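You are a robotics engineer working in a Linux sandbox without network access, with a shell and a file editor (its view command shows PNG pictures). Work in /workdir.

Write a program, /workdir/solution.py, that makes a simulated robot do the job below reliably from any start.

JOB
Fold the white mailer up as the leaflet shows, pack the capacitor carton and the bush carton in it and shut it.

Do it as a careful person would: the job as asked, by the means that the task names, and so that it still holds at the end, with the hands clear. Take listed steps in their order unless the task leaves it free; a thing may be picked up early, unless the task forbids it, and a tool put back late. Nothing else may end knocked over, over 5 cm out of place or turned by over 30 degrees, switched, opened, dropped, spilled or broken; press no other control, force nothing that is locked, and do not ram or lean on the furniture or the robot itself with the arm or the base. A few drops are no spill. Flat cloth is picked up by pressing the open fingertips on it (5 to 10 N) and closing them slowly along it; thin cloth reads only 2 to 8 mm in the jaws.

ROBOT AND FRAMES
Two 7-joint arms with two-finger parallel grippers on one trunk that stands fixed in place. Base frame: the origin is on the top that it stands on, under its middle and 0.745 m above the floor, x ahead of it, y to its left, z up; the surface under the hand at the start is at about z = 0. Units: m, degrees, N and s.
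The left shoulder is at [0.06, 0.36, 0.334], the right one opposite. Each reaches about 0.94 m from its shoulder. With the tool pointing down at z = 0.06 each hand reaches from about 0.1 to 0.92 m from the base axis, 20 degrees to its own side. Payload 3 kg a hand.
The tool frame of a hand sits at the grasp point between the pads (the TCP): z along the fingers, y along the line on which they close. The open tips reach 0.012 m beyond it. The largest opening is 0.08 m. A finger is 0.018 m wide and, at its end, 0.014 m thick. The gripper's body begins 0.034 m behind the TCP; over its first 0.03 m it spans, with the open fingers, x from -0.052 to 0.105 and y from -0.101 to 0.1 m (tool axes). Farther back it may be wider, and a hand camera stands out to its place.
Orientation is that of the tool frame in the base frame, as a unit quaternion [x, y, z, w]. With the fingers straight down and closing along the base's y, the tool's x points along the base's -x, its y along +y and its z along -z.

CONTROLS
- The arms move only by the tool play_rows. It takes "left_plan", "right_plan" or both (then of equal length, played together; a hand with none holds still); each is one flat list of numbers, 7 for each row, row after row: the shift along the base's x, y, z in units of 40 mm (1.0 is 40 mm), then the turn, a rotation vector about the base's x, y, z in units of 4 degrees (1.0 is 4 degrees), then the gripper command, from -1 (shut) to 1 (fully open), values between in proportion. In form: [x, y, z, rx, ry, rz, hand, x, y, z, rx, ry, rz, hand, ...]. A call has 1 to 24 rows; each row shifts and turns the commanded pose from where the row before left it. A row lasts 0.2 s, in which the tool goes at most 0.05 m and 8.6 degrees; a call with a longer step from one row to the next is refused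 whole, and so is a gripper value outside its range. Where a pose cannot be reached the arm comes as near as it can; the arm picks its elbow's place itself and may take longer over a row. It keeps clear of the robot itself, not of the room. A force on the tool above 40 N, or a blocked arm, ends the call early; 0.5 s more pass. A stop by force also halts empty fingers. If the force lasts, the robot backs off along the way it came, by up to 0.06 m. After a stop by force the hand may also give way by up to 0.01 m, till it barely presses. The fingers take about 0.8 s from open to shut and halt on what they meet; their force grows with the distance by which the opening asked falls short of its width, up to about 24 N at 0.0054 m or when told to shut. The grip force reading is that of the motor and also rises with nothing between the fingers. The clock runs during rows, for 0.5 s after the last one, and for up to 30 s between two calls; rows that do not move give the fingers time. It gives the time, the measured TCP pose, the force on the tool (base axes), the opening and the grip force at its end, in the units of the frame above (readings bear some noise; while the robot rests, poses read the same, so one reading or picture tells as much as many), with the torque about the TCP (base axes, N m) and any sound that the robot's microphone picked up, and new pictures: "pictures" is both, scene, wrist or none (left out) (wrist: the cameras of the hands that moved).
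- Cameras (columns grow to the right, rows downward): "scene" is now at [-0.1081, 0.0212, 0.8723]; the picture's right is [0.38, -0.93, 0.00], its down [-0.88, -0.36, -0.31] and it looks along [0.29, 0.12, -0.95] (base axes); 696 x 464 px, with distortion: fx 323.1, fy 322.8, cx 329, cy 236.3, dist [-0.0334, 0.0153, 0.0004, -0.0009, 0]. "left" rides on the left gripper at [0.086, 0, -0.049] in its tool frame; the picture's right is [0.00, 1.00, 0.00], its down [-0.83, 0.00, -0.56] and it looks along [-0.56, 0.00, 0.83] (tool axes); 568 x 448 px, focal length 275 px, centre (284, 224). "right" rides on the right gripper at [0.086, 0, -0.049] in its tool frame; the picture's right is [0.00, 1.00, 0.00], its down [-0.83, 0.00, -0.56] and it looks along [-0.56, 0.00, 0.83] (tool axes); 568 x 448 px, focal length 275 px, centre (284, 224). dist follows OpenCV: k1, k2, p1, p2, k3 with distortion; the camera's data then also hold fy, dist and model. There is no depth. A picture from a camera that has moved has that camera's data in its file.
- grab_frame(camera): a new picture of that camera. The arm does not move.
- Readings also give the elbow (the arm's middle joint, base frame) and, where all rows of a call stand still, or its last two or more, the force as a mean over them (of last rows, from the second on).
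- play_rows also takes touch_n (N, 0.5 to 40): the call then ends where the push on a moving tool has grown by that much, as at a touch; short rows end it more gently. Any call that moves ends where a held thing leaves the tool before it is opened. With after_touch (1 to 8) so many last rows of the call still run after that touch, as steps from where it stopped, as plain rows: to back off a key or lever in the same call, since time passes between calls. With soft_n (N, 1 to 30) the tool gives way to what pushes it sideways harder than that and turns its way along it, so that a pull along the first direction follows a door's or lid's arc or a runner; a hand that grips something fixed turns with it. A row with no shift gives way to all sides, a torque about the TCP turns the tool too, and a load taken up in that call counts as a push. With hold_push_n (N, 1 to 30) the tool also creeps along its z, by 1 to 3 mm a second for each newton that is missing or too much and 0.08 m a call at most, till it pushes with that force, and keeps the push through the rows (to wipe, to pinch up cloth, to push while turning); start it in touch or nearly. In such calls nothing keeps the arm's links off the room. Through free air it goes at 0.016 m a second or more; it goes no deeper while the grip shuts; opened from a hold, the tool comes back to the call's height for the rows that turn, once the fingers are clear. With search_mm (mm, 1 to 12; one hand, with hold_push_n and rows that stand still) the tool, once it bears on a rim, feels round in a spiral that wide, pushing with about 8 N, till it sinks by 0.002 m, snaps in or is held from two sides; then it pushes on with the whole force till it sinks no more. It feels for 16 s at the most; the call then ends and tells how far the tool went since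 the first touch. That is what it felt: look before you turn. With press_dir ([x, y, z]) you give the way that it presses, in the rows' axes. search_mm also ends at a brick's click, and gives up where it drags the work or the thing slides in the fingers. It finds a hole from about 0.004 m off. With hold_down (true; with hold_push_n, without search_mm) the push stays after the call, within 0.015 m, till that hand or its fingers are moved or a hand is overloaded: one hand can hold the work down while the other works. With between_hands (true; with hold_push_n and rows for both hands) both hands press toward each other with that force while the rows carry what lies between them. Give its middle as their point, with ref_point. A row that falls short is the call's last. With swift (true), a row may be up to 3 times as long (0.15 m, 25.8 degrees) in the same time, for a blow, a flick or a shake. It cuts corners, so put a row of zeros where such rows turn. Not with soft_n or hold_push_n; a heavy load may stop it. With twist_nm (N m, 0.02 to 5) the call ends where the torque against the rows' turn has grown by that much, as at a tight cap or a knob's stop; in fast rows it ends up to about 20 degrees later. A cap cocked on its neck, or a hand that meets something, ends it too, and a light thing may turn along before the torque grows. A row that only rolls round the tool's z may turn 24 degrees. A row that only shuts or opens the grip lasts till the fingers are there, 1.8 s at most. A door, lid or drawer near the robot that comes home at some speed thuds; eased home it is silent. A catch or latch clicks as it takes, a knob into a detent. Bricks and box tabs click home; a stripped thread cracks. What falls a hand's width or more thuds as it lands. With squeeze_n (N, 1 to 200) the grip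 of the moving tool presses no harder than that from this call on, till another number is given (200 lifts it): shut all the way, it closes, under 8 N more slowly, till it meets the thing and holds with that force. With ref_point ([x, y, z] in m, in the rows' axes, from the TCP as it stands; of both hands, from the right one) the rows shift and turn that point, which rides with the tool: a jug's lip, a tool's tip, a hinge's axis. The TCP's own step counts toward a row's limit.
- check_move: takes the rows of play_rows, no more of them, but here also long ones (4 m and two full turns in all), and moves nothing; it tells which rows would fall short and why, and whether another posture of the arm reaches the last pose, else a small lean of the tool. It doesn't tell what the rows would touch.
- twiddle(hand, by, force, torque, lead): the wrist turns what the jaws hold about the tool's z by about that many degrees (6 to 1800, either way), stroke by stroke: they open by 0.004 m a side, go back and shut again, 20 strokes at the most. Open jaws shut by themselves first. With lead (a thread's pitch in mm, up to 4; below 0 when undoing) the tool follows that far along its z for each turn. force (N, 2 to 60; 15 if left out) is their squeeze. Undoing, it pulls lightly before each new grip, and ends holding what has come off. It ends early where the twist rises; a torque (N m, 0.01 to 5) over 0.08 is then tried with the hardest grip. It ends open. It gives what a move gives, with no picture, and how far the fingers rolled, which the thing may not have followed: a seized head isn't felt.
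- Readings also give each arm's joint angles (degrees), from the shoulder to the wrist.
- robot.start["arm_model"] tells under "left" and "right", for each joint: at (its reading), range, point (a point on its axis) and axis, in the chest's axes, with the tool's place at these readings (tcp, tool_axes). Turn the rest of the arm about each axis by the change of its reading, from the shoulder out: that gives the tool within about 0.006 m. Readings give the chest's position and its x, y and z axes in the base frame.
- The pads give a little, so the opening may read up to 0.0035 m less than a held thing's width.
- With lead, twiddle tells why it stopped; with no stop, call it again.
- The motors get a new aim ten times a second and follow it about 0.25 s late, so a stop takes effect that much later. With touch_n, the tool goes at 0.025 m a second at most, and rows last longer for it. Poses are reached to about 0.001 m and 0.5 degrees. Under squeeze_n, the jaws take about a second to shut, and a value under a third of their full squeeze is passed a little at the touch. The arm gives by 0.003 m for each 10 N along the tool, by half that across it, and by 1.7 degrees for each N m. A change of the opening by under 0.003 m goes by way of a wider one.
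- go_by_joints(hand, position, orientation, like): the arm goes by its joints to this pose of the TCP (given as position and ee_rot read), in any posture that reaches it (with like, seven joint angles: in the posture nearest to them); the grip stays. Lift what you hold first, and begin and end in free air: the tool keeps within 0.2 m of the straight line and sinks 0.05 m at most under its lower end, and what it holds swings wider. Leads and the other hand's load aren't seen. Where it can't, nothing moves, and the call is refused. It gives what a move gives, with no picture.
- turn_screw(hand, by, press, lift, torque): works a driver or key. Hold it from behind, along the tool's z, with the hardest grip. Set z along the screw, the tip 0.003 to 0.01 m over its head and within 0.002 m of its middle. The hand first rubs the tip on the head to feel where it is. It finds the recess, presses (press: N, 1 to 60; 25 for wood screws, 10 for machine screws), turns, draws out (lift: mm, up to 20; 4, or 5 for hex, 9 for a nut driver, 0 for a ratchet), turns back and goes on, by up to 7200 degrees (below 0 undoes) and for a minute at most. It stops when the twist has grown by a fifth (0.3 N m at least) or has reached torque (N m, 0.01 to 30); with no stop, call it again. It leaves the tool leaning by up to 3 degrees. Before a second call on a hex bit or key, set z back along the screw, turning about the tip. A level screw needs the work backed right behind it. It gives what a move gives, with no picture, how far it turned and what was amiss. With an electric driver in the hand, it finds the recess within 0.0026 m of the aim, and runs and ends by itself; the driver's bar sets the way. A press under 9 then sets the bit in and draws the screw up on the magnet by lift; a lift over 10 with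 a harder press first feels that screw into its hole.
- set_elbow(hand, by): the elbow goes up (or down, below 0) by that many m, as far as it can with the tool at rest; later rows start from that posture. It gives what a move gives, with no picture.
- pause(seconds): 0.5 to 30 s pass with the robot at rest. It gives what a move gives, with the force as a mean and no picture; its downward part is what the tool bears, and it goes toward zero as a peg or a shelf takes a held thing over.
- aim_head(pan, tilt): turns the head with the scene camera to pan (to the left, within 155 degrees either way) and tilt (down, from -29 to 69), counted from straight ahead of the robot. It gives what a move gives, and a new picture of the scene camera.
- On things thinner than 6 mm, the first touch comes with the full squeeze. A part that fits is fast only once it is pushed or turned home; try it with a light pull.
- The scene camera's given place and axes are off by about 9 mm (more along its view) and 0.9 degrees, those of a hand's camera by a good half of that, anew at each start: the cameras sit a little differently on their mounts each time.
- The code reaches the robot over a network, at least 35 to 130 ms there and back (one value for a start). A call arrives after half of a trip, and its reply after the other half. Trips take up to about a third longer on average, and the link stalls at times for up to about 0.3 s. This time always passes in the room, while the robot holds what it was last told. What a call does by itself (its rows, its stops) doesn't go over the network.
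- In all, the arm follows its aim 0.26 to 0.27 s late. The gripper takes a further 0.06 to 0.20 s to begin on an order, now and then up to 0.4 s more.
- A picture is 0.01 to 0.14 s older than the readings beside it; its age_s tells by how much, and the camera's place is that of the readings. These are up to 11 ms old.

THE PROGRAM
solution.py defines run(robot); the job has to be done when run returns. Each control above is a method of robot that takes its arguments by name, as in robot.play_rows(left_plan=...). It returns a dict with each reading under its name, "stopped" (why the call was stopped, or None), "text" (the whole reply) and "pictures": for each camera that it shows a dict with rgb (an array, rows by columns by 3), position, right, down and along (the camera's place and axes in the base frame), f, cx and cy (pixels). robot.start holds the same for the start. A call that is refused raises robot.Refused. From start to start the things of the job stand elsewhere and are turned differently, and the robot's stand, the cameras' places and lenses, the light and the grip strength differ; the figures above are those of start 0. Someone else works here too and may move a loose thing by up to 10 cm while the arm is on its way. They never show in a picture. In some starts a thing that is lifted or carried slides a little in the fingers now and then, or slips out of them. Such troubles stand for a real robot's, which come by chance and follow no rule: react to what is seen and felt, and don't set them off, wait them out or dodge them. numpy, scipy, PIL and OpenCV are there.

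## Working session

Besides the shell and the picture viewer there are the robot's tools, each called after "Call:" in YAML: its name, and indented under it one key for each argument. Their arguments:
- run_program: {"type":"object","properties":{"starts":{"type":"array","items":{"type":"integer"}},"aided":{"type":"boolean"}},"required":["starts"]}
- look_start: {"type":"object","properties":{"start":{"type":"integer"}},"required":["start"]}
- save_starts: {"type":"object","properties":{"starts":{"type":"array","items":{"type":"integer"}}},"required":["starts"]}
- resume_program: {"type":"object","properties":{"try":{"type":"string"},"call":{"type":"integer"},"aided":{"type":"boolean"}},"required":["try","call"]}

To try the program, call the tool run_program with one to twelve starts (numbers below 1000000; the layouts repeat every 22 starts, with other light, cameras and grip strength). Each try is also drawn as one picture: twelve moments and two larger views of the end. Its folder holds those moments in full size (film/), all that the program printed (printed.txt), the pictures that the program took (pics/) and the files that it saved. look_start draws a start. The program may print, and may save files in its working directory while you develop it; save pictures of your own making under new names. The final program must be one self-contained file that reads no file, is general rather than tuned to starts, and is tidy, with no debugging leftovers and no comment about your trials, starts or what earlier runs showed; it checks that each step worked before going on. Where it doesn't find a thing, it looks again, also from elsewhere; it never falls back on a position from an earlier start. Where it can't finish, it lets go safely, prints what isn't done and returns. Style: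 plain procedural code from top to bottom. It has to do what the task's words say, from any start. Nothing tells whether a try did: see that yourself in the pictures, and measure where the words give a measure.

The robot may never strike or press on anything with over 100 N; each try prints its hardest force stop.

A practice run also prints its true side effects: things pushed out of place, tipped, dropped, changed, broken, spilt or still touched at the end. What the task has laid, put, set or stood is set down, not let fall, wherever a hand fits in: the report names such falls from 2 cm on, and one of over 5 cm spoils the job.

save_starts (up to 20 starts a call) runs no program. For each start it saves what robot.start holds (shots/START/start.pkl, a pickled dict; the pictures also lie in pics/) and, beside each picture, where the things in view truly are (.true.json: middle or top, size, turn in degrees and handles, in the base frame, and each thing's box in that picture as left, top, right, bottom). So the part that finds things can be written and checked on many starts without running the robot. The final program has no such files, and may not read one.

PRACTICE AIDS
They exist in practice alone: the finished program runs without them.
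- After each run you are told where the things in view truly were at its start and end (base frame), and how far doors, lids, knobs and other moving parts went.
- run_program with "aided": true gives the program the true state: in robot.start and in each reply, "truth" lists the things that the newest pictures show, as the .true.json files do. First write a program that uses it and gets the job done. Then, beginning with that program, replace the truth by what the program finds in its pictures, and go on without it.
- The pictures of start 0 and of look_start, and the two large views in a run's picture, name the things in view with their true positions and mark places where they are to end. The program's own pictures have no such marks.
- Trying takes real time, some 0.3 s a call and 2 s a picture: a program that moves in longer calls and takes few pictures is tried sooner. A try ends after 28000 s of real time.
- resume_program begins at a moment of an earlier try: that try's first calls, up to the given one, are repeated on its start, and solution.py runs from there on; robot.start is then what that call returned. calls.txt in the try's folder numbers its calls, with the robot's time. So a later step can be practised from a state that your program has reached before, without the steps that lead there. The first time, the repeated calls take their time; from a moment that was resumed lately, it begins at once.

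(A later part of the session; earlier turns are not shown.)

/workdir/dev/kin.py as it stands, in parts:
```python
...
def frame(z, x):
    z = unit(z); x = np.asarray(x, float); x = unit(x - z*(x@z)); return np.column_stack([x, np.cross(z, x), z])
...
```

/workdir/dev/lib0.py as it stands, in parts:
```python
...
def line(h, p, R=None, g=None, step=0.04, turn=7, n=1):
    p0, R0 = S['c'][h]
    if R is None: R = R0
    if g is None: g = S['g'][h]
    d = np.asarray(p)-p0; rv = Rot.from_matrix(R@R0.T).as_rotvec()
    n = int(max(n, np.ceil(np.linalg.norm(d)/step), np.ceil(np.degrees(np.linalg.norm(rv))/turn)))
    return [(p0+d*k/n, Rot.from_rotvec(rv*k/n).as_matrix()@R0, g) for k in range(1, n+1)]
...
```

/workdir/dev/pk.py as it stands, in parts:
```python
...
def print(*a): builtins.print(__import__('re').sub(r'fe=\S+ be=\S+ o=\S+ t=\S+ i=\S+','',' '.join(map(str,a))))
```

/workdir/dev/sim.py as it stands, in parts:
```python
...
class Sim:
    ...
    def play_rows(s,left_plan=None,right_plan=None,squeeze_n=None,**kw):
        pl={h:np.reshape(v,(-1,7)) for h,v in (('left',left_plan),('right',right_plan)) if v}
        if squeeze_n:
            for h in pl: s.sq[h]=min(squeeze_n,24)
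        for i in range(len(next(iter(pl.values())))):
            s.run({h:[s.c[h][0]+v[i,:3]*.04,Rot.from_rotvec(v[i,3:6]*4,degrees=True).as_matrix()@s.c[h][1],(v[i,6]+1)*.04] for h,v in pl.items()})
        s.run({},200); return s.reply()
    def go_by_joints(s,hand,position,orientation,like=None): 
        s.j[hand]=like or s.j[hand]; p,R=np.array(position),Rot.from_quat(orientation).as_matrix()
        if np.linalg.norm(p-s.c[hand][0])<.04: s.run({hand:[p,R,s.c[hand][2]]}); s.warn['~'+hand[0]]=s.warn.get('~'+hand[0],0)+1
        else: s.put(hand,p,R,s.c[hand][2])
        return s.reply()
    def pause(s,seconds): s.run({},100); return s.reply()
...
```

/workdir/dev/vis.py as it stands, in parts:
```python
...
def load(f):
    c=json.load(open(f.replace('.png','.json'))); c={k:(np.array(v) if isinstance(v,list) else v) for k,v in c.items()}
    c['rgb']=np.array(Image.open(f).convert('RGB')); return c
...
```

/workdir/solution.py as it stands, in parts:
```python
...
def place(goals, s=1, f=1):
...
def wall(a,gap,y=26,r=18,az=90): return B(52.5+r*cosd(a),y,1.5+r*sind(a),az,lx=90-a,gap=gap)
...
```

View /workdir/runs/110_start0/film.png

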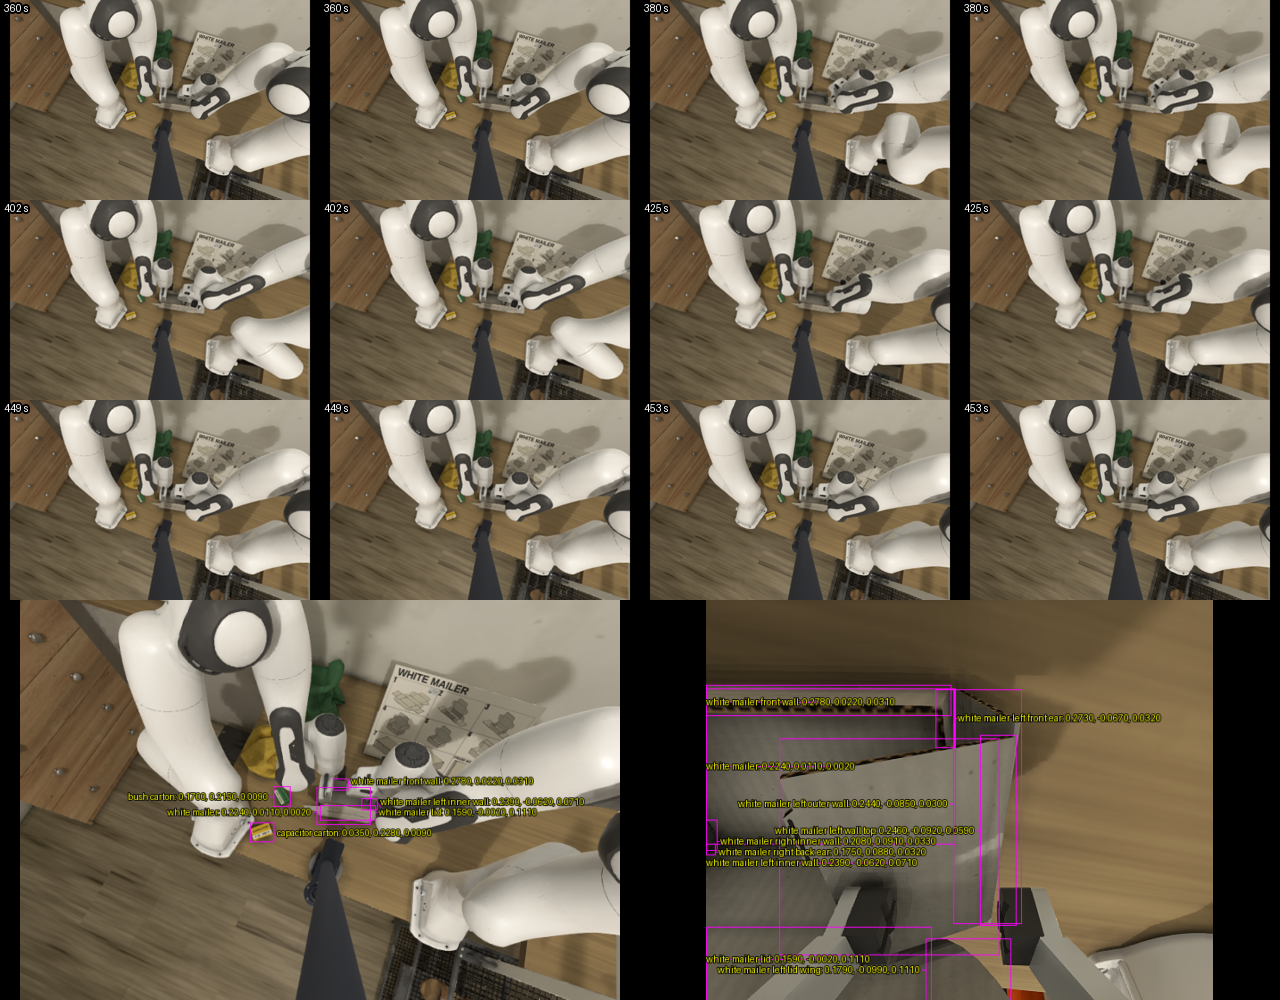

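```bash
cd /workdir; cat dev/layouts.py | head -12 | cut -c1-200; cat dev/vis.py; python3 - <<'E'
import sys,json,glob,pickle; sys.path.insert(0,'dev')
import numpy as np
for s in range(22):
    T={}
    for f in glob.glob(f'shots/{s}/pics/*.true.json')+glob.glob(f'shots/{s}/*.true.json'):
        d=json.load(open(f)); d=d if isinstance(d,list) else d.get('things',d)
        for t in d: T[t['name']]=t
    st=pickle.load(open(f'shots/{s}/start.pkl','rb'))
    o=[]
    for n in ('white mailer','capacitor carton','bush carton','mailer leaflet','yellow t-shirt','green shorts'):
        t=T.get(n); o.append('-' if not t else f"{t['centre'][0]*1000:.0f},{t['centre'][1]*1000:.0f},{((t.get('yaw',0)-(90 if n=='white mailer' else 0))+180)%360-180:.0f}")
    print(s,' | '.join(o),'L',np.round(np.array(st['left_position'])*1000).astype(int).tolist(),'R',np.round(np.array(st['right_position'])*1000).astype(int).tolist(),st['head pan, tilt'])
E
tail -22 runs/102_start0/solution.py | cut -c1-330; cat runs/102_start0/printed.txt | cut -c1-170 | head -30
```

```text
import json,glob,numpy as np,cv2
def things(s):
    T={}
    for f in sorted(glob.glob(f'/workdir/shots/{s}/pics/*.true.json')):
        d=json.load(open(f))
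        for t in (d if isinstance(d,list) else d['things']): T[t['name']]=t
    return T
half=[(0,-111),(85,-111),(85,-109),(108,-107.5),(132.5,-93),(132.5,-55.5),(88,-55),(147.5,-53.6),(154,-49.5),(209.5,-47),(209.5,47),(154,49.5),(147.5,53.6),(88,55),(132.5,55.5),(132.5,93),(108,107.5),
OUT=np.array(half+[(-a,b) for a,b in half[::-1]])/1000
def R2(a): a=np.radians(a); return np.array([[np.cos(a),-np.sin(a)],[np.sin(a),np.cos(a)]])
if __name__=='__main__':
    tiles=[]
import numpy as np, json, cv2
from PIL import Image
from scipy.spatial.transform import Rotation as Rot
def load(f):
    c=json.load(open(f.replace('.png','.json'))); c={k:(np.array(v) if isinstance(v,list) else v) for k,v in c.items()}
    c['rgb']=np.array(Image.open(f).convert('RGB')); return c
def project(c,P):
    d=P-c['position']; z=d@c['along']; x=d@c['right']/z; y=d@c['down']/z
    if 'dist' in c:
        k1,k2,p1,p2,k3=c['dist']; r=x*x+y*y; s=1+k1*r+k2*r*r+k3*r**3
        x,y=x*s+2*p1*x*y+p2*(r+2*x*x), y*s+p1*(r+2*y*y)+2*p2*x*y
    return np.stack([np.where(z>0,c['cx']+c['f']*x,-99), c['cy']+c.get('fy',c['f'])*y],-1)
def rect(c,o,ex,ey,xr,yr,res,grid=0.01,off=0.5):
    xs=np.arange(xr[0],xr[1],res); ys=np.arange(yr[1],yr[0],-res)
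    P=np.asarray(o)+xs[None,:,None]*np.asarray(ex)+ys[:,None,None]*np.asarray(ey)
    uv=(project(c,P)-off).astype(np.float32)
    im=cv2.remap(c['rgb'],uv[...,0],uv[...,1],cv2.INTER_CUBIC)
    if grid:
        ov=im.copy()
        for k in range(int(np.ceil(xr[0]/grid)),int(xr[1]/grid)+1):
            X=int(round((k*grid-xr[0])/res)); cv2.line(ov,(X,0),(X,len(ys)),(0,90,255),1)
            if k%2==0: cv2.putText(im,f'{k*grid*1000:.0f}',(X+1,12),0,0.4,(255,0,0)); cv2.putText(ov,f'{k*grid*1000:.0f}',(X+1,12),0,0.4,(255,0,0))
        for k in range(int(np.ceil(yr[0]/grid)),int(yr[1]/grid)+1):
            Y=int(round((yr[1]-k*grid)/res)); cv2.line(ov,(0,Y),(len(xs),Y),(0,90,255),1)
            if k%2==0: cv2.putText(im,f'{k*grid*1000:.0f}',(1,Y-1),0,0.4,(255,0,0)); cv2.putText(ov,f'{k*grid*1000:.0f}',(1,Y-1),0,0.4,(255,0,0))
        im=cv2.addWeighted(im,0.72,ov,0.28,0)
    return im
0 190,-55,21 | 35,228,-47 | 170,215,-129 | 495,-199,-80 | 311,308,0 | 601,264,0 L [438, 349, 344] R [485, -14, 303] [22.2, 71.7]
1 283,-330,33 | 134,-583,-54 | 171,-707,13 | - | 39,-758,0 | -251,-714,0 L [484, -32, 237] R [68, -780, 283] [-31.6, 56.9]
2 250,-258,35 | 358,-537,131 | 259,-539,-61 | - | 39,-658,0 | -251,-614,0 L [535, -26, 301] R [69, -780, 240] [-47.9, 58.4]
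3 186,-77,72 | 96,127,58 | 183,126,136 | 519,-118,-93 | 311,308,0 | 601,264,0 L [637, 264, 294] R [601, -264, 329] [-30.7, 67.5]
4 132,-86,-179 | 167,244,-69 | 210,151,-71 | 519,-132,-108 | 311,308,0 | 601,264,0 L [448, 336, 319] R [512, -116, 305] [20.5, 65.2]
5 169,-24,69 | 13,199,-82 | 138,209,47 | 483,-140,-103 | 311,308,0 | 601,265,0 L [381, 410, 240] R [481, 65, 271] [21.1, 71.7]
6 195,-129,55 | 130,210,10 | 24,174,154 | 501,-177,-89 | 311,308,0 | 601,265,0 L [570, 191, 278] R [490, -227, 271] [5.2, 71.2]
7 199,-273,-10 | 285,-654,165 | 132,-670,44 | - | -11,-708,0 | - L [528, -30, 302] R [69, -780, 311] [-48.1, 55.6]
8 209,-199,10 | 313,-525,-157 | 312,-661,-179 | - | - | - L [644, -58, 288] R [371, -470, 296] [-30.4, 63.9]
9 198,-287,3 | 329,-519,109 | 195,-678,-143 | - | 39,-658,0 | -251,-614,0 L [575, -44, 240] R [69, -780, 300] [-53.2, 66.0]
10 234,-220,26 | 280,-698,-171 | 238,-570,-155 | - | - | - L [524, -104, 263] R [421, -450, 342] [-33.1, 63.1]
11 244,-288,-58 | 289,-556,143 | 200,-568,-174 | - | 89,-708,0 | -201,-664,0 L [537, -92, 303] R [68, -780, 344] [-56.0, 68.8]
12 208,-271,-25 | 236,-744,-161 | 184,-593,-166 | - | -11,-708,0 | - L [555, -72, 323] R [69, -780, 264] [-37.9, 62.7]
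13 221,-276,-29 | 145,-562,86 | 279,-517,-139 | - | -11,-708,0 | -301,-664,0 L [484, -27, 275] R [69, -780, 254] [-64.8, 64.0]
14 283,-330,-7 | 321,-609,-71 | 257,-694,-164 | - | 39,-758,0 | -251,-714,0 L [536, -62, 299] R [69, -780, 237] [-39.4, 49.1]
15 279,-248,-24 | 313,-474,36 | 214,-675,173 | - | - | - L [574, -50, 258] R [383, -413, 331] [-36.1, 62.4]
16 184,-14,104 | 56,179,145 | 140,196,85 | 496,-129,-96 | 311,308,0 | 601,265,0 L [350, 336, 291] R [543, 20, 272] [22.8, 71.6]
17 231,-269,29 | 282,-594,35 | 251,-683,106 | - | -11,-708,0 | - L [552, -88, 304] R [69, -780, 343] [-53.3, 63.2]
18 211,-292,-12 | 172,-611,-172 | 182,-751,-14 | - | -11,-708,0 | - L [485, -5, 261] R [69, -780, 261] [-39.4, 61.2]
19 183,-98,42 | 38,157,-174 | 143,163,113 | 501,-194,-78 | 311,308,0 | 601,265,0 L [525, 264, 245] R [521, -165, 316] [5.2, 62.5]
20 292,-315,15 | 239,-620,-25 | 384,-581,-111 | - | 89,-708,0 | -201,-665,0 L [620, -117, 257] R [69, -780, 232] [-40.0, 58.7]
21 212,-83,56 | 122,206,-121 | 25,169,49 | 537,-131,-100 | 311,308,0 | 601,265,0 L [477, 334, 305] R [662, -159, 326] [-5.9, 71.7]
def heeled(h,q,j7):
    S['swing'][h]=0; j=canon(h,q)
    for v in np.linspace(j[6],j7,8)[1:].tolist()+[j7]*3:
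        p,R,P,A=chain(h,j); j[6]=v
        for k in range(3):
            p,R,P,A=chain(h,j); e=np.r_[tcp(q)-p,.3*Rot.from_matrix(axes(q)@R.T).as_rotvec()]; j[:6]+=np.degrees(np.linalg.lstsq(jacobian(p,P,A)[:,:6],e,rcond=1e-3)[0])
    return j
def tail():
    glide('left',[330,-50,180,40,0,0,80]); wtake(-1); carry('left',lambda:wg(-1),[(235,25,0)]); wing(-1); glide('right',[290,-160,140,-70,0,0,80]); carry('left',lambda:wg(-1),[(232,-25,0)]); wleave(-1); grab('scene'); locate()
    glide('right',M(1,85,-75,85,-45,0,0,50)); wtake(1); carry('right',lambda:wg(1),[(235,-65,0)]); wing(1)
    glide('left',[240,175,140,70,15,0,80]); carry('right',lambda:wg(1),[(255,5,0)]); wleave(1); grab('scene'); locate()
    glide('right',[300,-80,235,-90,0,0,80]); tuck('right'); grab('scene'); locate(); shut('right')
def main():
    S['gy']=-64; S['c']['right'][6]=36; h='right'
    glide('right',[330,-170,130,-40,0,0,80],[370,-330,150,-130,0,0,80]); go('left',fgrip(-1,24),rest=1); go('left',wg(-1,24)); go('left',wg(-1),rest=3); carry('left',lambda:wg(-1),[(240,-55,-50)])
    go('left',wg(-1,30),rest=1); go('left',wg(-1,30,r=80)); glide('left',[330,-50,180,40,0,0,80],[430,260,330,90,0,0,80],swing=0); show('left','park',True)
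    grab('scene'); locate(); glide(h,[350,-120,200,-80,0,0,80],[330,130,200,-60,0,0,80],[170,215,100,-39,0,0,80])
    P=lambda z,g=80,c=(170,215),az=-39:[*c,z,az,0,0,g]
    go(h,P(8),step=20); go(h,P(8,0),rest=3,squeeze_n=12); go(h,P(30,0),P(30,0,(170,160),-125),P(10,0,(170,160),-125)); go(h,P(10,80,(170,160),-125),rest=2); go(h,P(40,80,(170,160),-125),P(40,80,(170,160),-35),P(8,80,(170,160),-35)); go(h,P(8,0,(170,160),-35),rest=3); go(h,P(100,0,(190,180),-35)); y=-27
    glide(h,[330,130,200,-45,0,0,0],B(70,y,170,0)); Z=lambda x,z,g=0:hop(h,B(x,y,z,0,gap=g),heeled(h,B(x,y,z,0),-55)); Z(20,100); grab(h); locate(); show(h,'above',True)
    Z(6,75); Z(6,45); Z(6,18); show(h,'in',True); go(h,B(6,y,18,0,gap=47),rest=3); show(h,'let'); Z(6,45,47); Z(6,75,47); Z(30,100,47); grab(h); print(thing('bush carton'))
    glide(h,[350,-280,150,-100,0,0,80]); tail()
park l [-119.2  348.   330.1] e [-0.  -0.1  0.1] F [ 0.4 -0.1 -0.2] w80 F=86 @[243. -55.   2.] -50 tilt 0 J [ 16 -30  -1 146   0  63 -75]
   MOVED bush carton [0.17, 0.214, 0.009] [0.17, 0.16, 0.009]
   MOVED bush carton [0.17, 0.16, 0.009] [0.188, 0.179, 0.1]
   MOVED bush carton [0.188, 0.179, 0.1] [0.33, 0.13, 0.2]
   MOVED bush carton [0.33, 0.13, 0.2] [0.299, 0.003, 0.185]
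   MOVED bush carton [0.299, 0.003, 0.185] [0.267, -0.125, 0.17]
   MOVED bush carton [0.267, -0.125, 0.17] [0.251, -0.106, 0.135]
   MOVED bush carton [0.251, -0.106, 0.135] [0.235, -0.087, 0.1]
above r [ 19.9 -26.3 100. ] e [-0.1  0.7  0. ] F [-0.2 -0.4 -0.4] w36 F=86 B=83 @[243. -55.   2.] -50 tilt 0 J [ 98 -11 -48 169 -24  20 -56]
   MOVED bush carton [0.235, -0.087, 0.1] [0.231, -0.082, 0.087]
   MOVED bush carton [0.231, -0.082, 0.087] [0.226, -0.077, 0.075]
   MOVED bush carton [0.226, -0.077, 0.075] [0.226, -0.076, 0.067]
   MOVED bush carton [0.226, -0.076, 0.067] [0.226, -0.076, 0.06]
   MOVED bush carton [0.226, -0.076, 0.06] [0.227, -0.076, 0.053]
   MOVED bush carton [0.227, -0.076, 0.053] [0.226, -0.076, 0.045]
   MOVED bush carton [0.226, -0.076, 0.045] [0.226, -0.076, 0.018]
in r [  5.4 -26.7  17.9] e [-0.6  0.3 -0.1] F [ 0.4 -0.9 -0.7] w36 F=86 B=83 @[243. -55.   2.] -50 tilt 0 J [ 52  14   2 165 -21   1 -55]
   MOVED bush carton [0.226, -0.076, 0.018] [0.226, -0.076, 0.012]
let r [  5.4 -26.8  17.9] e [-0.6  0.2 -0.1] F [-0.1 -0.2 -0.1] w46 F=86 B=83 @[243. -55.   2.] -50 tilt 0
(array([226., -76.]), 130.0)
took l [57.4 42.5 46.6] e [0.2 0.5 0.3] F [-0.1 -0.1  0. ] w3 F=86 B=83 @[243. -56.   3.] -50 tilt 2 J [ 42  25  16 132 -12  30 -72]
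   MOVED bush carton [0.226, -0.077, 0.013] [0.239, -0.003, 0.014]
behind r [ -48.6 -113.8  108.4] e [0.7 0.7 0. ] F [0.2 0.  1. ] w80 F=86 @[234.  23.   4.] 0 tilt 2 J [ 80 -12 -20 169  16  30 -49]
90 r [ -2.5 -73.3 111.2] e [-1.4 -0.5 -0.6] F [-1.5 -3.1 -0.4] w50 F=87 lid=5 w=86 @[233.  24.   6.] 0 tilt 4 J [ 83  -3 -29 158  40  36 -99]
   MOVED bush carton [0.238, -0.002, 0.016] [0.238, -0.003, 0.012]
again r [ -46.5 -139.1  111.7] e [-0.5  0.9 -0.3] F [ 1.3 -0.7 -0.5] w9 F=84 B=89 w=5 @[233.  24.   2.] 0 tilt 0 J [  84  -12  -37  167   32   44 -160]
120 r [-31.8 -96.8 105. ] e [-0.1  2.1  0.7] F [-0.1  0.   0.6] w59 F=84 w=22 @[234.  24.   2.] 0 tilt 0 J [  88   -3  -38  160   47   46 -175]
160 r [-51.7 -86.  101.9] e [0.3 0.2 1.5] F [2.3 0.6 0.5] w80 F=84 lid=-4 w=22 @[233.  24.   2.] 0 tilt 0 J [  89   -3  -36  161   54   44 -178]
rest r [ -12.5 -139.2  109.1] e [0.2 0.7 0.5] F [-0.3  0.6 -0.5] w80 F=84 w=22 @[233.  24.   2.] 0 tilt 0 J [  81  -10  -35  165   25   40 -155]
   MOVED bush carton [0.238, -0.003, 0.012] [0.238, -0.053, 0.012]
```

```bash
cd /workdir; grep -v MOVED runs/103_start0/printed.txt | cut -c1-150 | sed 's/ e \[[^]]*\]//' | head -40; tail -3 runs/103_start0/solution.py | cut -c1-200; grep -A8 "^def wing" runs/103_start0/solution.py | tail -9 | md5sum; grep -A8 "^def wing" dev/t4.py | tail -9 | md5sum; cat runs/*/texts.txt | grep -v "^\(left_\|right_\|chest\|head\|time\|====\)" | sed 's/[0-9.]\+/N/g' | cut -c1-170 | sort | uniq -c | sort -rn | head -24
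```

```text
took l [57.4 42.9 47. ] F [-0.1 -0.   0.1] w3 F=86 B=83 @[243. -56.   3.] -50 tilt 2 J [ 42  25  16 132 -12  31 -72]
behind r [ -49.7 -114.1  108.2] F [ 0.2 -0.2 -1.3] w79 F=86 @[234.  23.   3.] 0 tilt 2 J [ 80 -12 -20 169  16  30 -49]
90 r [ -2.6 -73.2 111.1] F [-2.3 -3.8  0.3] w52 F=87 lid=5 w=88 @[233.  24.   6.] 0 tilt 4 J [ 82  -3 -28 158  40  36 -99]
again r [ -46.1 -140.1  111.1] F [-0.2 -0.2  0.7] w0 F=87 B=89 w=42 @[234.  23.   4.] 0 tilt 3 J [  83  -11  -37  167   33   44 -16
120 r [-31.4 -98.4 104.6] F [ 0.1 -2.6  0. ] w59 F=86 w=141 @[232.  25.   5.] -2 tilt 2 J [  87   -3  -37  160   47   46 -176]
160 r [-51.9 -85.5 101.8] F [ 1.2 -1.4 -0.1] w79 F=84 lid=-5 w=172 @[233.  24.   3.] -1 tilt 1 J [  89   -2  -35  161   54   44 -178]
rest r [ -12.9 -138.6  108.5] F [ 0.6 -0.2  1. ] w80 F=84 w=99 @[233.  23.   2.] 0 tilt 1 J [  83  -10  -38  165   25   40 -154]
left l [ 50.2 170.2 114.7] F [0.5 0.  0.2] w80 w=99 @[231. -26.   2.] 0 tilt 0 J [ 44 -14   0 173   0  22 -87]
took r [ 57.4 -41.4  46.5] F [-0.1 -0.   0. ] w3 F=84 B=87 lid=-1 w=99 @[231. -26.   2.] 0 tilt 0 J [  3  15  41 157 -20  17 -27]
behind l [-49.5 114.3 108.3] F [ 0.4  0.6 -0.5] w80 F=84 lid=-1 @[233. -64.   2.] 0 tilt 0 J [104  -8 -41 163  15  30 -45]
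90 l [ -2.9  74.5 111.7] F [-0.3  3.3 -0.8] w50 F=85 lid=3 w=82 @[232. -65.   4.] 1 tilt 2 J [103   2 -45 153  44  38 -99]
again l [-44.6 139.4 109.7] F [-1.  -0.4  0.5] w0 F=86 w=40 w=99 @[234. -64.   2.] 0 tilt 1 J [ 102   -7  -51  161   37   44 -159]
120 l [-31.   99.6 102.5] F [ 0.3  2.4 -0.1] w60 F=84 w=140 @[232. -66.   2.] 1 tilt 0 J [ 104    4  -49  154   54   48 -177]
160 l [-52.6  88.2 100.3] F [ 0.7  0.8 -0.6] w80 F=84 lid=-4 w=172 @[232. -66.   2.] 1 tilt 0 J [ 105    3  -47  156   59   46 -178
rest l [-11.9 142.3 107.9] F [-0.4  0.5 -0.5] w80 F=84 w=99 @[233. -64.   2.] 0 tilt 0 J [ 104   -7  -53  161   28   39 -152]
grip l [-60.1  39.7 177.9] F [ 0.1  0.  -0.2] w3 F=84 B=86 lid=2 tuck=-1 w=99 w=99 @[250. -29.   2.] 0 tilt 0 J [ 70 -19  -1 167   
bent l [-53.   39.1 173.3] F [1.2 0.6 4.8] w3 F=83 B=86 lid=1 tuck=48 w=99 w=99 @[249. -30.   2.] 0 tilt 0 J [ 81  -1 -30 147  45  
open l [-54.3  39.9 179. ] F [-0.  -0.  -0.1] w80 F=83 B=86 lid=1 tuck=20 w=99 w=99 @[249. -29.   2.] 0 tilt 0
off l [-64.8  40.2 173.3] F [ 0.1  0.8 -0.7] w80 F=83 B=86 lid=1 tuck=20 w=99 w=99 @[249. -29.   2.] 0 tilt 0 J [ 75 -16  -5 161  -3  
   !! ['stopped in row 20 (left hand): the force on the tool passed its limit at 52 N (the readings are from after the stop); the commanded pose is no
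112 l [-77.1  37.6 142. ] F [-0.2  0.4  3.3] w80 F=82 B=82 lid=-2 tuck=71 w=99 w=99 @[250. -31.   2.] 0 tilt 0 J [ 76 -10  -5 162   3  28
rest l [-54.2  42.2 208.8] F [-0.3 -0.2 -0.4] w80 F=82 B=82 lid=1 tuck=36 w=99 w=99 @[251. -30.   2.] 0 tilt 0 J [ 73 -20  -5 158  
above r [-84.1 -35.2 219.6] F [ 0.3  0.8 -0.5] w80 B=82 lid=1 tuck=36 w=99 w=99 @[172.  -2.   2.] 0 tilt 0 J [ 74 -30   5 164  22  
30 r [-32.9 -33.3 163.4] F [-0.2  0.4  1.8] w79 F=83 B=83 lid=12 tuck=98 w=98 w=99 @[171.  -1.   2.] 0 tilt 0 J [ 72 -16  -2 162  2
creased r [ 30.7 -34.9  81.7] F [0.3 0.1 1.5] w80 F=83 B=91 lid=66 tuck=72 w=98 w=99 @[154.  -8.   2.] 11 tilt 0 J [  67    5   -8 
rest r [ 21.9 -33.4 161.8] F [-0.5  0.5 -0.5] w80 F=83 B=91 lid=39 tuck=56 w=98 w=99 @[150.  -8.   2.] 12 tilt 0 J [ 66 -12  -5 158  2
on r [ 25.6 -34.3 113.3] F [ 0.1 -0.5  0.4] w80 F=83 B=91 lid=49 tuck=65 w=98 w=99 @[146.  -9.   2.] 12 tilt 0
foot r [ 27.  -35.1 112.2] F [ 2.6 -0.7  0.8] w80 F=83 B=91 lid=42 tuck=95 w=98 w=99 @[111. -12.   2.] 16 tilt 0 J [ 72  -7   1 163
(42, 92) r [ 22.5 -34.8  97.9] F [ 2.3 -0.1  1.1] w80 F=83 B=91 lid=46 tuck=106 w=98 w=99 @[108. -16.   2.] 11 tilt 0
(41, 80, 18) r [ 20.8 -33.8  87.5] F [1.9 1.2 0.5] w80 F=83 B=91 lid=51 tuck=110 w=98 w=99 @[108. -16.   2.] 10 tilt 0
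(43, 70, 20, -4) r [ 20.5 -35.5  76.6] F [1.4 0.4 4.3] w80 F=83 B=91 lid=62 tuck=112 w=98 w=99 @[108. -16.   2.] 10 tilt 0
(2, 72, 16, -12) r [ 24.6 -21.5  73.2] F [ 3.3 -3.2  6. ] w80 F=83 B=91 lid=74 tuck=98 w=98 w=99 @[107.  -7.   2.] 13 tilt 0 J [  7
(12, 68) r [ 33.4 -21.9  73.7] F [-1.7  0.5  4.2] w80 F=83 B=91 lid=80 tuck=96 w=98 w=99 @[113.  -8.   2.] 14 tilt 0 J [  75    3  
(25, 61) r [ 45.2 -21.5  67.1] F [-1.9 -1.1  3.8] w80 F=83 B=91 lid=89 tuck=90 w=98 w=99 @[121.  -9.   2.] 16 tilt 0 J [  74    5  
end r [ 47.2 -21.4 105.5] F [ 0.5  0.5 -0.1] w80 F=83 B=91 lid=90 tuck=89 w=98 w=99 @[122.  -9.   2.] 16 tilt 0
    go('right',wg(1,36),rest=2); go('right',wg(1,36,72),wg(1,36,72)+[50,0,10,0,0,0,0]); grab('scene'); locate(); shut()
def main():
    glide('right',[350,-280,150,-100,0,0,80],swing=0); tail()
0348d755e605217a5a17e0d226a40903  -
0348d755e605217a5a17e0d226a40903  -
   1158 left joints allow a turn about the tool's z of: [N, -N]
    561 right joints allow a turn about the tool's z of: [N, -N]
    355 stops so far: N, the hardest at N N
     41 left joints allow a turn about the tool's z of: [N, N]
     18 stopped in row N (left hand): the force on the tool passed its limit at N N (the readings are from after the stop); the commanded pose is now the measured one
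     11 stopped in row N (right hand): the force on the tool passed its limit at N N (the readings are from after the stop); the commanded pose is now the measured one
      7 left hand out of reach, approached as far as the arm can: row N (row N: the arm would meet the robot's body; short by N m and N degrees)
      5 right hand out of reach, approached as far as the arm can: row N (row N: the arm would meet the robot's body; short by N m and N degrees)
      5 left hand out of reach, approached as far as the arm can: row N (row N: the arm would meet the other arm; short by N m and N degrees)
      4 the right forearm leant on something, up to N N
      4 stops so far: N
      3 stopped in row N (right hand): the held thing left the tool; the commanded pose is now the measured one
      3 stopped in row N (right hand): the force on the tool changed by as much as was asked; the commanded pose now lies on the row's line, as far along as the tool got
      3 right joints allow a turn about the tool's z of: [N, N]
      3 left hand out of reach, approached as far as the arm can: row N (row N: joint N, N at its end (N is at the shoulder); short by N m and N degrees)
      3 heard: click, click
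      2 the left forearm leant on something, up to N N
      2 stopped in row N (right hand): the arm was blocked (forearm on something outside); the commanded pose is now the measured one
      2 right hand out of reach, approached as far as the arm can: row N (row N: the arm would meet the other arm; short by N m and N degrees)
      2 right hand out of reach, approached as far as the arm can: row N (row N: joint N at its end (N is at the shoulder); short by N m and N degrees)
      1 stopped in row N (left hand): the held thing left the tool; the commanded pose is now the measured one
      1 stopped in row N (left hand): the arm was blocked (forearm on something outside); the commanded pose is now the measured one
      1 stopped in row N (left hand): the arm was blocked (arm near the other arm); the commanded pose is now the measured one
      1 right hand out of reach, approached as far as the arm can: row N (row N: joint N, N at its end (N is at the shoulder); short by N m and N degrees)
```

```bash
mkdir -p /workdir/src; cd /workdir/src; cat > a_motion.py <<'E'
"""Fold the flat mailer, pack the two cartons in it and shut it.

Lengths are in mm and angles in degrees.
A hand's pose is [x, y, z, heading, lean_x, lean_y, gap]: the point between the fingertips'
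ends, the side that the camera is on, the way that the wrist leans, and the jaws' opening.
The mailer's frame lies under the middle of its floor, with x toward the front wall.
A side is 1 for the mailer's left and -1 for its right; the hand of that side does the work
on it while the other hand holds the front wall.
"""
from functools import partial
from types import SimpleNamespace

import cv2
import numpy as np
from scipy.spatial.transform import Rotation

HAND = {1: 'left', -1: 'right'}
SIDE = {'left': 1, 'right': -1}
SHOULDER = {'left': np.array([60., 360.]), 'right': np.array([60., -360.])}
PARK = {'left': [245, 175, 330, 135, 0, 0, 80], 'right': [300, -580, 330, -135, 0, 0, 80]}
TIP = 12.3      # from the TCP to the fingertips' ends
FINGER = 14     # thickness of a fingertip
CARTONS = {'capacitor carton': (62, 40, 18), 'bush carton': (55, 36, 17)}

# robot, its last reading, each hand's commanded pose, and what is known of the things
now = SimpleNamespace()


class Trouble(Exception):
    """A step did not go as planned."""


# ---------------------------------------------------------------- poses

def sind(angle):
    return np.sin(np.radians(angle))


def cosd(angle):
    return np.cos(np.radians(angle))


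def wrap(angle, period=360):
    return (angle + period / 2) % period - period / 2


def bearing(vector):
    return np.degrees(np.arctan2(vector[1], vector[0]))


def rotation(vector):
    return Rotation.from_rotvec(vector, degrees=True).as_matrix()


def spin(angle):
    return rotation([0, 0, angle])


def tool_axes(pose):
    return rotation([-pose[5], pose[4], 0]) @ spin(pose[3]) @ np.diag([1., -1, -1])


def tcp(pose):
    """The TCP of a pose, in m."""
    return (np.asarray(pose[:3]) - tool_axes(pose)[:, 2] * TIP) / 1000


def pose_of(point, axes, near, gap):
    """The pose with these tool axes whose heading is the nearest to `near`."""
    up = -axes[:, 2]
    level = np.hypot(up[0], up[1])
    lean = up[:2] / max(level, 1e-9) * bearing([up[2], level])
    heading = bearing(rotation([lean[1], -lean[0], 0]) @ axes[:, 0])
    return np.r_[point, near + wrap(heading - near), lean, gap]


def changed(pose, **parts):
    pose = np.array(pose, float)
    for name, value in parts.items():
        pose[['x', 'y', 'z', 'heading', 'lean_x', 'lean_y', 'gap'].index(name)] = value
    return pose


def raised(pose, by):
    return changed(pose, z=pose[2] + by)


def at(x, y, z, heading=0, lean_x=0, lean_y=0, gap=0, side=1, finger=0, by=(0, 0, 0)):
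    """The pose that puts a point of the hand at a place in the mailer's frame.

    That point lies `by` (tool axes) from the middle between the fingertips, or from the pad of
    a finger (1 or -1 along the tool's y). With side -1 everything is mirrored.
    """
    turn = spin(now.box[2])
    pose = np.r_[turn @ [x, side * y, z] + [*now.box[:2], 0], side * heading + now.box[2],
                 turn[:2, :2] @ [lean_x, side * lean_y], gap]
    pose[:3] -= tool_axes(pose) @ [by[0], side * (by[1] + finger * gap / 2), by[2]]
    return pose


def in_box(pose):
    """A pose in the mailer's frame."""
    turn = spin(-now.box[2])
    return np.r_[turn @ np.subtract(pose[:3], [*now.box[:2], 0]), pose[3] - now.box[2],
                 turn[:2, :2] @ pose[4:6], pose[6]]


def measured(hand, near=None):
    axes = Rotation.from_quat(now.reading[hand + '_ee_rot']).as_matrix()
    point = np.array(now.reading[hand + '_position']) * 1000 + axes[:, 2] * TIP
    return pose_of(point, axes, now.aim[hand][3] if near is None else near, opening(hand))


def opening(hand):
    return now.reading[hand + '_width'] * 1000


def force(hand):
    """The force on a hand, in the mailer's axes."""
    felt = now.reading.get(hand + '_mean force', now.reading[hand + '_ft_force'])
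    return spin(-now.box[2]) @ felt


# ---------------------------------------------------------------- the arms' postures

def chain(hand, joints):
    """The TCP (m), the tool's axes, and a point and the axis of each joint."""
    model = now.arms[hand]
    points, axes = np.array(model['point']), np.array(model['axis'])
    turn, shift = np.eye(3), np.array(now.reading['chest position'], float)
    for i, step in enumerate(rotation(axes * np.subtract(joints, model['at'])[:, None])):
        point = points[i].copy()
        points[i], axes[i] = turn @ point + shift, turn @ axes[i]
        turn = turn @ step
        shift = points[i] - turn @ point
    return turn @ model['tcp'] + shift, turn @ np.array(model['tool_axes']).T, points, axes


def jacobian(tip, points, axes):
    return np.vstack([np.cross(axes, tip - points).T, .3 * axes.T])


def pose_error(pose, tip, axes):
    turn = Rotation.from_matrix(tool_axes(pose) @ axes.T).as_rotvec()
    return np.degrees(np.r_[tcp(pose) - tip, .3 * turn])


def nearest_posture(hand, pose, joints, count=7):
    """The joint angles nearest to these that reach the pose; only the first `count` move."""
    joints = np.array(joints, float)
    for _ in range(30):
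        tip, turn, points, axes = chain(hand, joints)
        error = pose_error(pose, tip, turn)
        if np.linalg.norm(error) < .01:
            break
        step = np.linalg.lstsq(jacobian(tip, points, axes)[:, :count], error, rcond=1e-3)[0]
        joints[:count] += step * min(1, 12 / np.abs(step).max())
    return joints


def posture(hand, pose, swing=0):
    """Joint angles for a pose with the elbow up and the forearm rolled by about `swing`."""
    side, unit = SIDE[hand], np.eye(7)
    base = -side * bearing(pose[:2] - SHOULDER[hand])
    joints = np.array([base, 10, 0, 140, swing, 30, side * pose[3] - 180 + base - swing])
    signs = np.array([-side, 1, -side])
    for _ in range(40):
        tip, turn, points, axes = chain(hand, joints)
        axes[:3], points[:3] = np.eye(3), points[1]     # the shoulder as one ball joint
        weights = np.array([1, 2.5, 12 * (joints[3] > 172), 6 * (joints[5] < -29)])
        wishes = np.array([unit[4], axes[3, 1] * unit[0] - axes[3, 0] * unit[1], unit[3], unit[5]])
        misses = [swing - joints[4], -np.degrees(axes[3, 2]), 172 - joints[3], -29 - joints[5]]
        step = np.linalg.lstsq(
            np.vstack([3000 * jacobian(tip, points, axes), wishes * weights[:, None], .7 * unit]),
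            np.r_[3000 * pose_error(pose, tip, turn), misses * weights, np.zeros(7)],
            rcond=None)[0]
        step *= min(1, 12 / np.abs(step).max())
        shoulder = (Rotation.from_rotvec(step[:3], degrees=True)
                    * Rotation.from_euler('ZYZ', joints[:3] * signs, degrees=True))
        a, b, c = shoulder.as_euler('ZYZ', degrees=True) * signs
        joints = np.r_[(a, b, c) if abs(c) < 90 else (wrap(a + 180), -b, wrap(c + 180)),
                       joints[3:] + step[3:]]
        if np.abs(step).max() < .1:
            break
    return joints


def posture_with_roll(hand, pose, roll):
    """Joint angles for a pose with the last joint at `roll`, which sets the wrist's place."""
    joints = posture(hand, pose)
    for angle in np.linspace(joints[6], roll, 8)[1:]:
        joints = nearest_posture(hand, pose, np.r_[joints[:6], angle], 6)
    return joints


# ---------------------------------------------------------------- moving

def plan(start, poses):
    """The flat list of rows that leads from one pose through the others."""
    rows = []
    for pose in poses:
        turn = Rotation.from_matrix(tool_axes(pose) @ tool_axes(start).T).as_rotvec(degrees=True)
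        rows += [*(tcp(pose) - tcp(start)) / .04, *turn / 4, np.clip(pose[6] / 40 - 1, -1, 1)]
        start = pose
    return [float(value) for value in rows]


def note(reply, hands):
    """Take over the readings after a move. Returns why it stopped or fell short, if it did."""
    now.reading = reply
    debug_reply(reply)  #D
    why = reply['stopped'] or ('out of reach' if 'out of reach' in reply['text'] else '')
    for hand in hands:
        error = measured(hand) - now.aim[hand]
        if why:
            now.aim[hand][:6] += error[:6]
        elif np.linalg.norm(error[:3]) > 5 + np.linalg.norm(force(hand)) / 1.5:
            now.aim[hand][:3] += error[:3]
    return why and str(why) + ' ' + ' '.join(
        line for line in reply['text'].splitlines() if line.startswith('stopped'))


def play(paths, rest=0, holding=False, **options):
    """Move each hand through its poses, one row for each, and then rest for so many rows."""
    count = max(map(len, paths.values())) + rest
    paths = {hand: list(path) + [path[-1]] * (count - len(path)) for hand, path in paths.items()}
    size = int(np.ceil(count / np.ceil(count / 24)))
    first = 0
    while first < count:
        parts = {hand: path[first:first + size] for hand, path in paths.items()}
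        try:
            reply = now.robot.play_rows(
                **{hand + '_plan': plan(now.aim[hand], part) for hand, part in parts.items()},
                **options)
        except now.robot.Refused as refusal:
            raise Trouble(f'a move was refused: {refusal}')
        for hand, part in parts.items():
            now.aim[hand] = np.array(part[-1], float)
        why = note(reply, paths)
        if why and (holding or 'left the tool' not in why):
            raise Trouble(why)
        if why:     # card that only brushed the fingers has left them: go on from there
            distances = sum(np.linalg.norm((part - measured(hand))[:, :6], axis=1)
                            for hand, part in parts.items())
            first += int(distances.argmin())
        else:
            first += size


def go(hand, *way, step=30, turn=7, **options):
    """Move a hand along straight lines through these poses, `step` mm a row at the most."""
    start, path = now.aim[hand], []
    for pose in np.array(way, float):
        angle = np.linalg.norm((pose - start)[3:6])
        distance = np.linalg.norm(tcp(pose) - tcp(start)) * 1000
        count = int(max(1, np.ceil(distance / step - 1e-6), np.ceil(angle / turn)))
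        path += list(np.linspace(start, pose, count + 1)[1:])
        start = pose
    play({hand: path}, **options)


def set_gap(hand, gap, **options):
    go(hand, changed(now.aim[hand], gap=gap), rest=3, **options)


def wait(seconds):
    now.reading = now.robot.pause(seconds=seconds)


def reachable(hand, *way):
    rows = plan(now.aim[hand], np.array(way, float))
    return 'short by' not in now.robot.check_move(**{hand + '_plan': rows})['text']


def by_joints(hand, pose, joints):
    reply = now.robot.go_by_joints(
        hand=hand, position=tcp(pose).tolist(), like=joints.tolist(),
        orientation=Rotation.from_matrix(tool_axes(pose)).as_quat().tolist())
    now.aim[hand][:6] = pose[:6]
    why = note(reply, [hand])
    if why:
        raise Trouble(why)


def hop(hand, pose, joints, stride=30):
    """Go to a pose and a posture in hops so short that the hand keeps to the straight line."""
    if abs(pose[6] - now.aim[hand][6]) > 1:
        go(hand, changed(now.aim[hand], gap=pose[6]))
    start = np.array(now.reading[hand + '_joint angles'])
    count = int(np.abs(joints - start).max() / stride) + 2
    try:
        for via, like in zip(np.linspace(now.aim[hand], pose, count)[1:],
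                             np.linspace(start, joints, count)[1:]):
            by_joints(hand, via, nearest_posture(hand, via, like))
    except now.robot.Refused:
        print('   hop refused', hand, np.round(via), np.round(like))  #D
        go(hand, pose)


def glide(hand, *way, swing=0):
    """Move through free air, arriving at each pose in a well-defined posture."""
    for pose in np.array(way, float):
        hop(hand, pose, posture(hand, pose, swing))


def settle(hand, swing=0):
    glide(hand, now.aim[hand], swing=swing)


def carry(goal, *hands, lift=0, holding=True):
    """Move the hands as one with the mailer, so that it comes to the goal (x, y, turn)."""
    held = {hand: in_box(now.aim[hand]) for hand in hands}
    change = goal - now.box
    count = int(max(np.hypot(*change[:2]) / 12, abs(change[2]) / 4, abs(lift) / 8)) + 1
    paths = {hand: [] for hand in hands}
    for i, now.box in enumerate(np.linspace(now.box, goal, count + 1)[1:], 1):
        for hand in hands:
            paths[hand].append(raised(at(*held[hand]), lift * i / count))
    play(paths, rest=1, holding=holding)
E
cd ..; python3 -c "
import pickle
s=pickle.load(open('shots/0/start.pkl','rb')); print(s.keys()); print({k:v for k,v in s['pictures']['scene'].items() if k!='rgb'})"; ls runs/077*/pics | head -20; grep -A14 "^def main" runs/077_start*/solution.py | head -16 | cut -c1-250
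```

```text
dict_keys(['stopped', 'text', 'time_s', 'left_position', 'left_ee_rot', 'left_ft_force', 'left_wrist_torque', 'left_width', 'left_finger_force', 'left_joint angles', 'left_elbow', 'right_position', 'right_ee_rot', 'right_ft_force', 'right_wrist_torque', 'right_width', 'right_finger_force', 'right_joint angles', 'right_elbow', 'chest position', 'chest axes', 'head pan, tilt', 'pictures', 'arm_model'])
{'position': array([-0.1081,  0.0212,  0.8723]), 'right': array([ 0.3776, -0.926 ,  0.    ]), 'down': array([-0.879 , -0.3584, -0.3144]), 'along': array([ 0.2911,  0.1187, -0.9493]), 'f': 323.1, 'cx': 329.0, 'cy': 236.3, 'fy': 322.8, 'dist': array([-0.0334,  0.0153,  0.0004, -0.0009,  0.    ]), 'model': 'radial', 'age_s': 0.028}
000_left.json
000_left.png
000_right.json
000_right.png
000_scene.json
000_scene.png
002_scene.json
002_scene.png
003_scene.json
003_scene.png
004_scene.json
004_scene.png
005_scene.json
005_scene.png
def main():
    for p,t in ((20,69),(25,40),(25,5),(80,50)): note(S['robot'].aim_head(pan=p,tilt=t))
```

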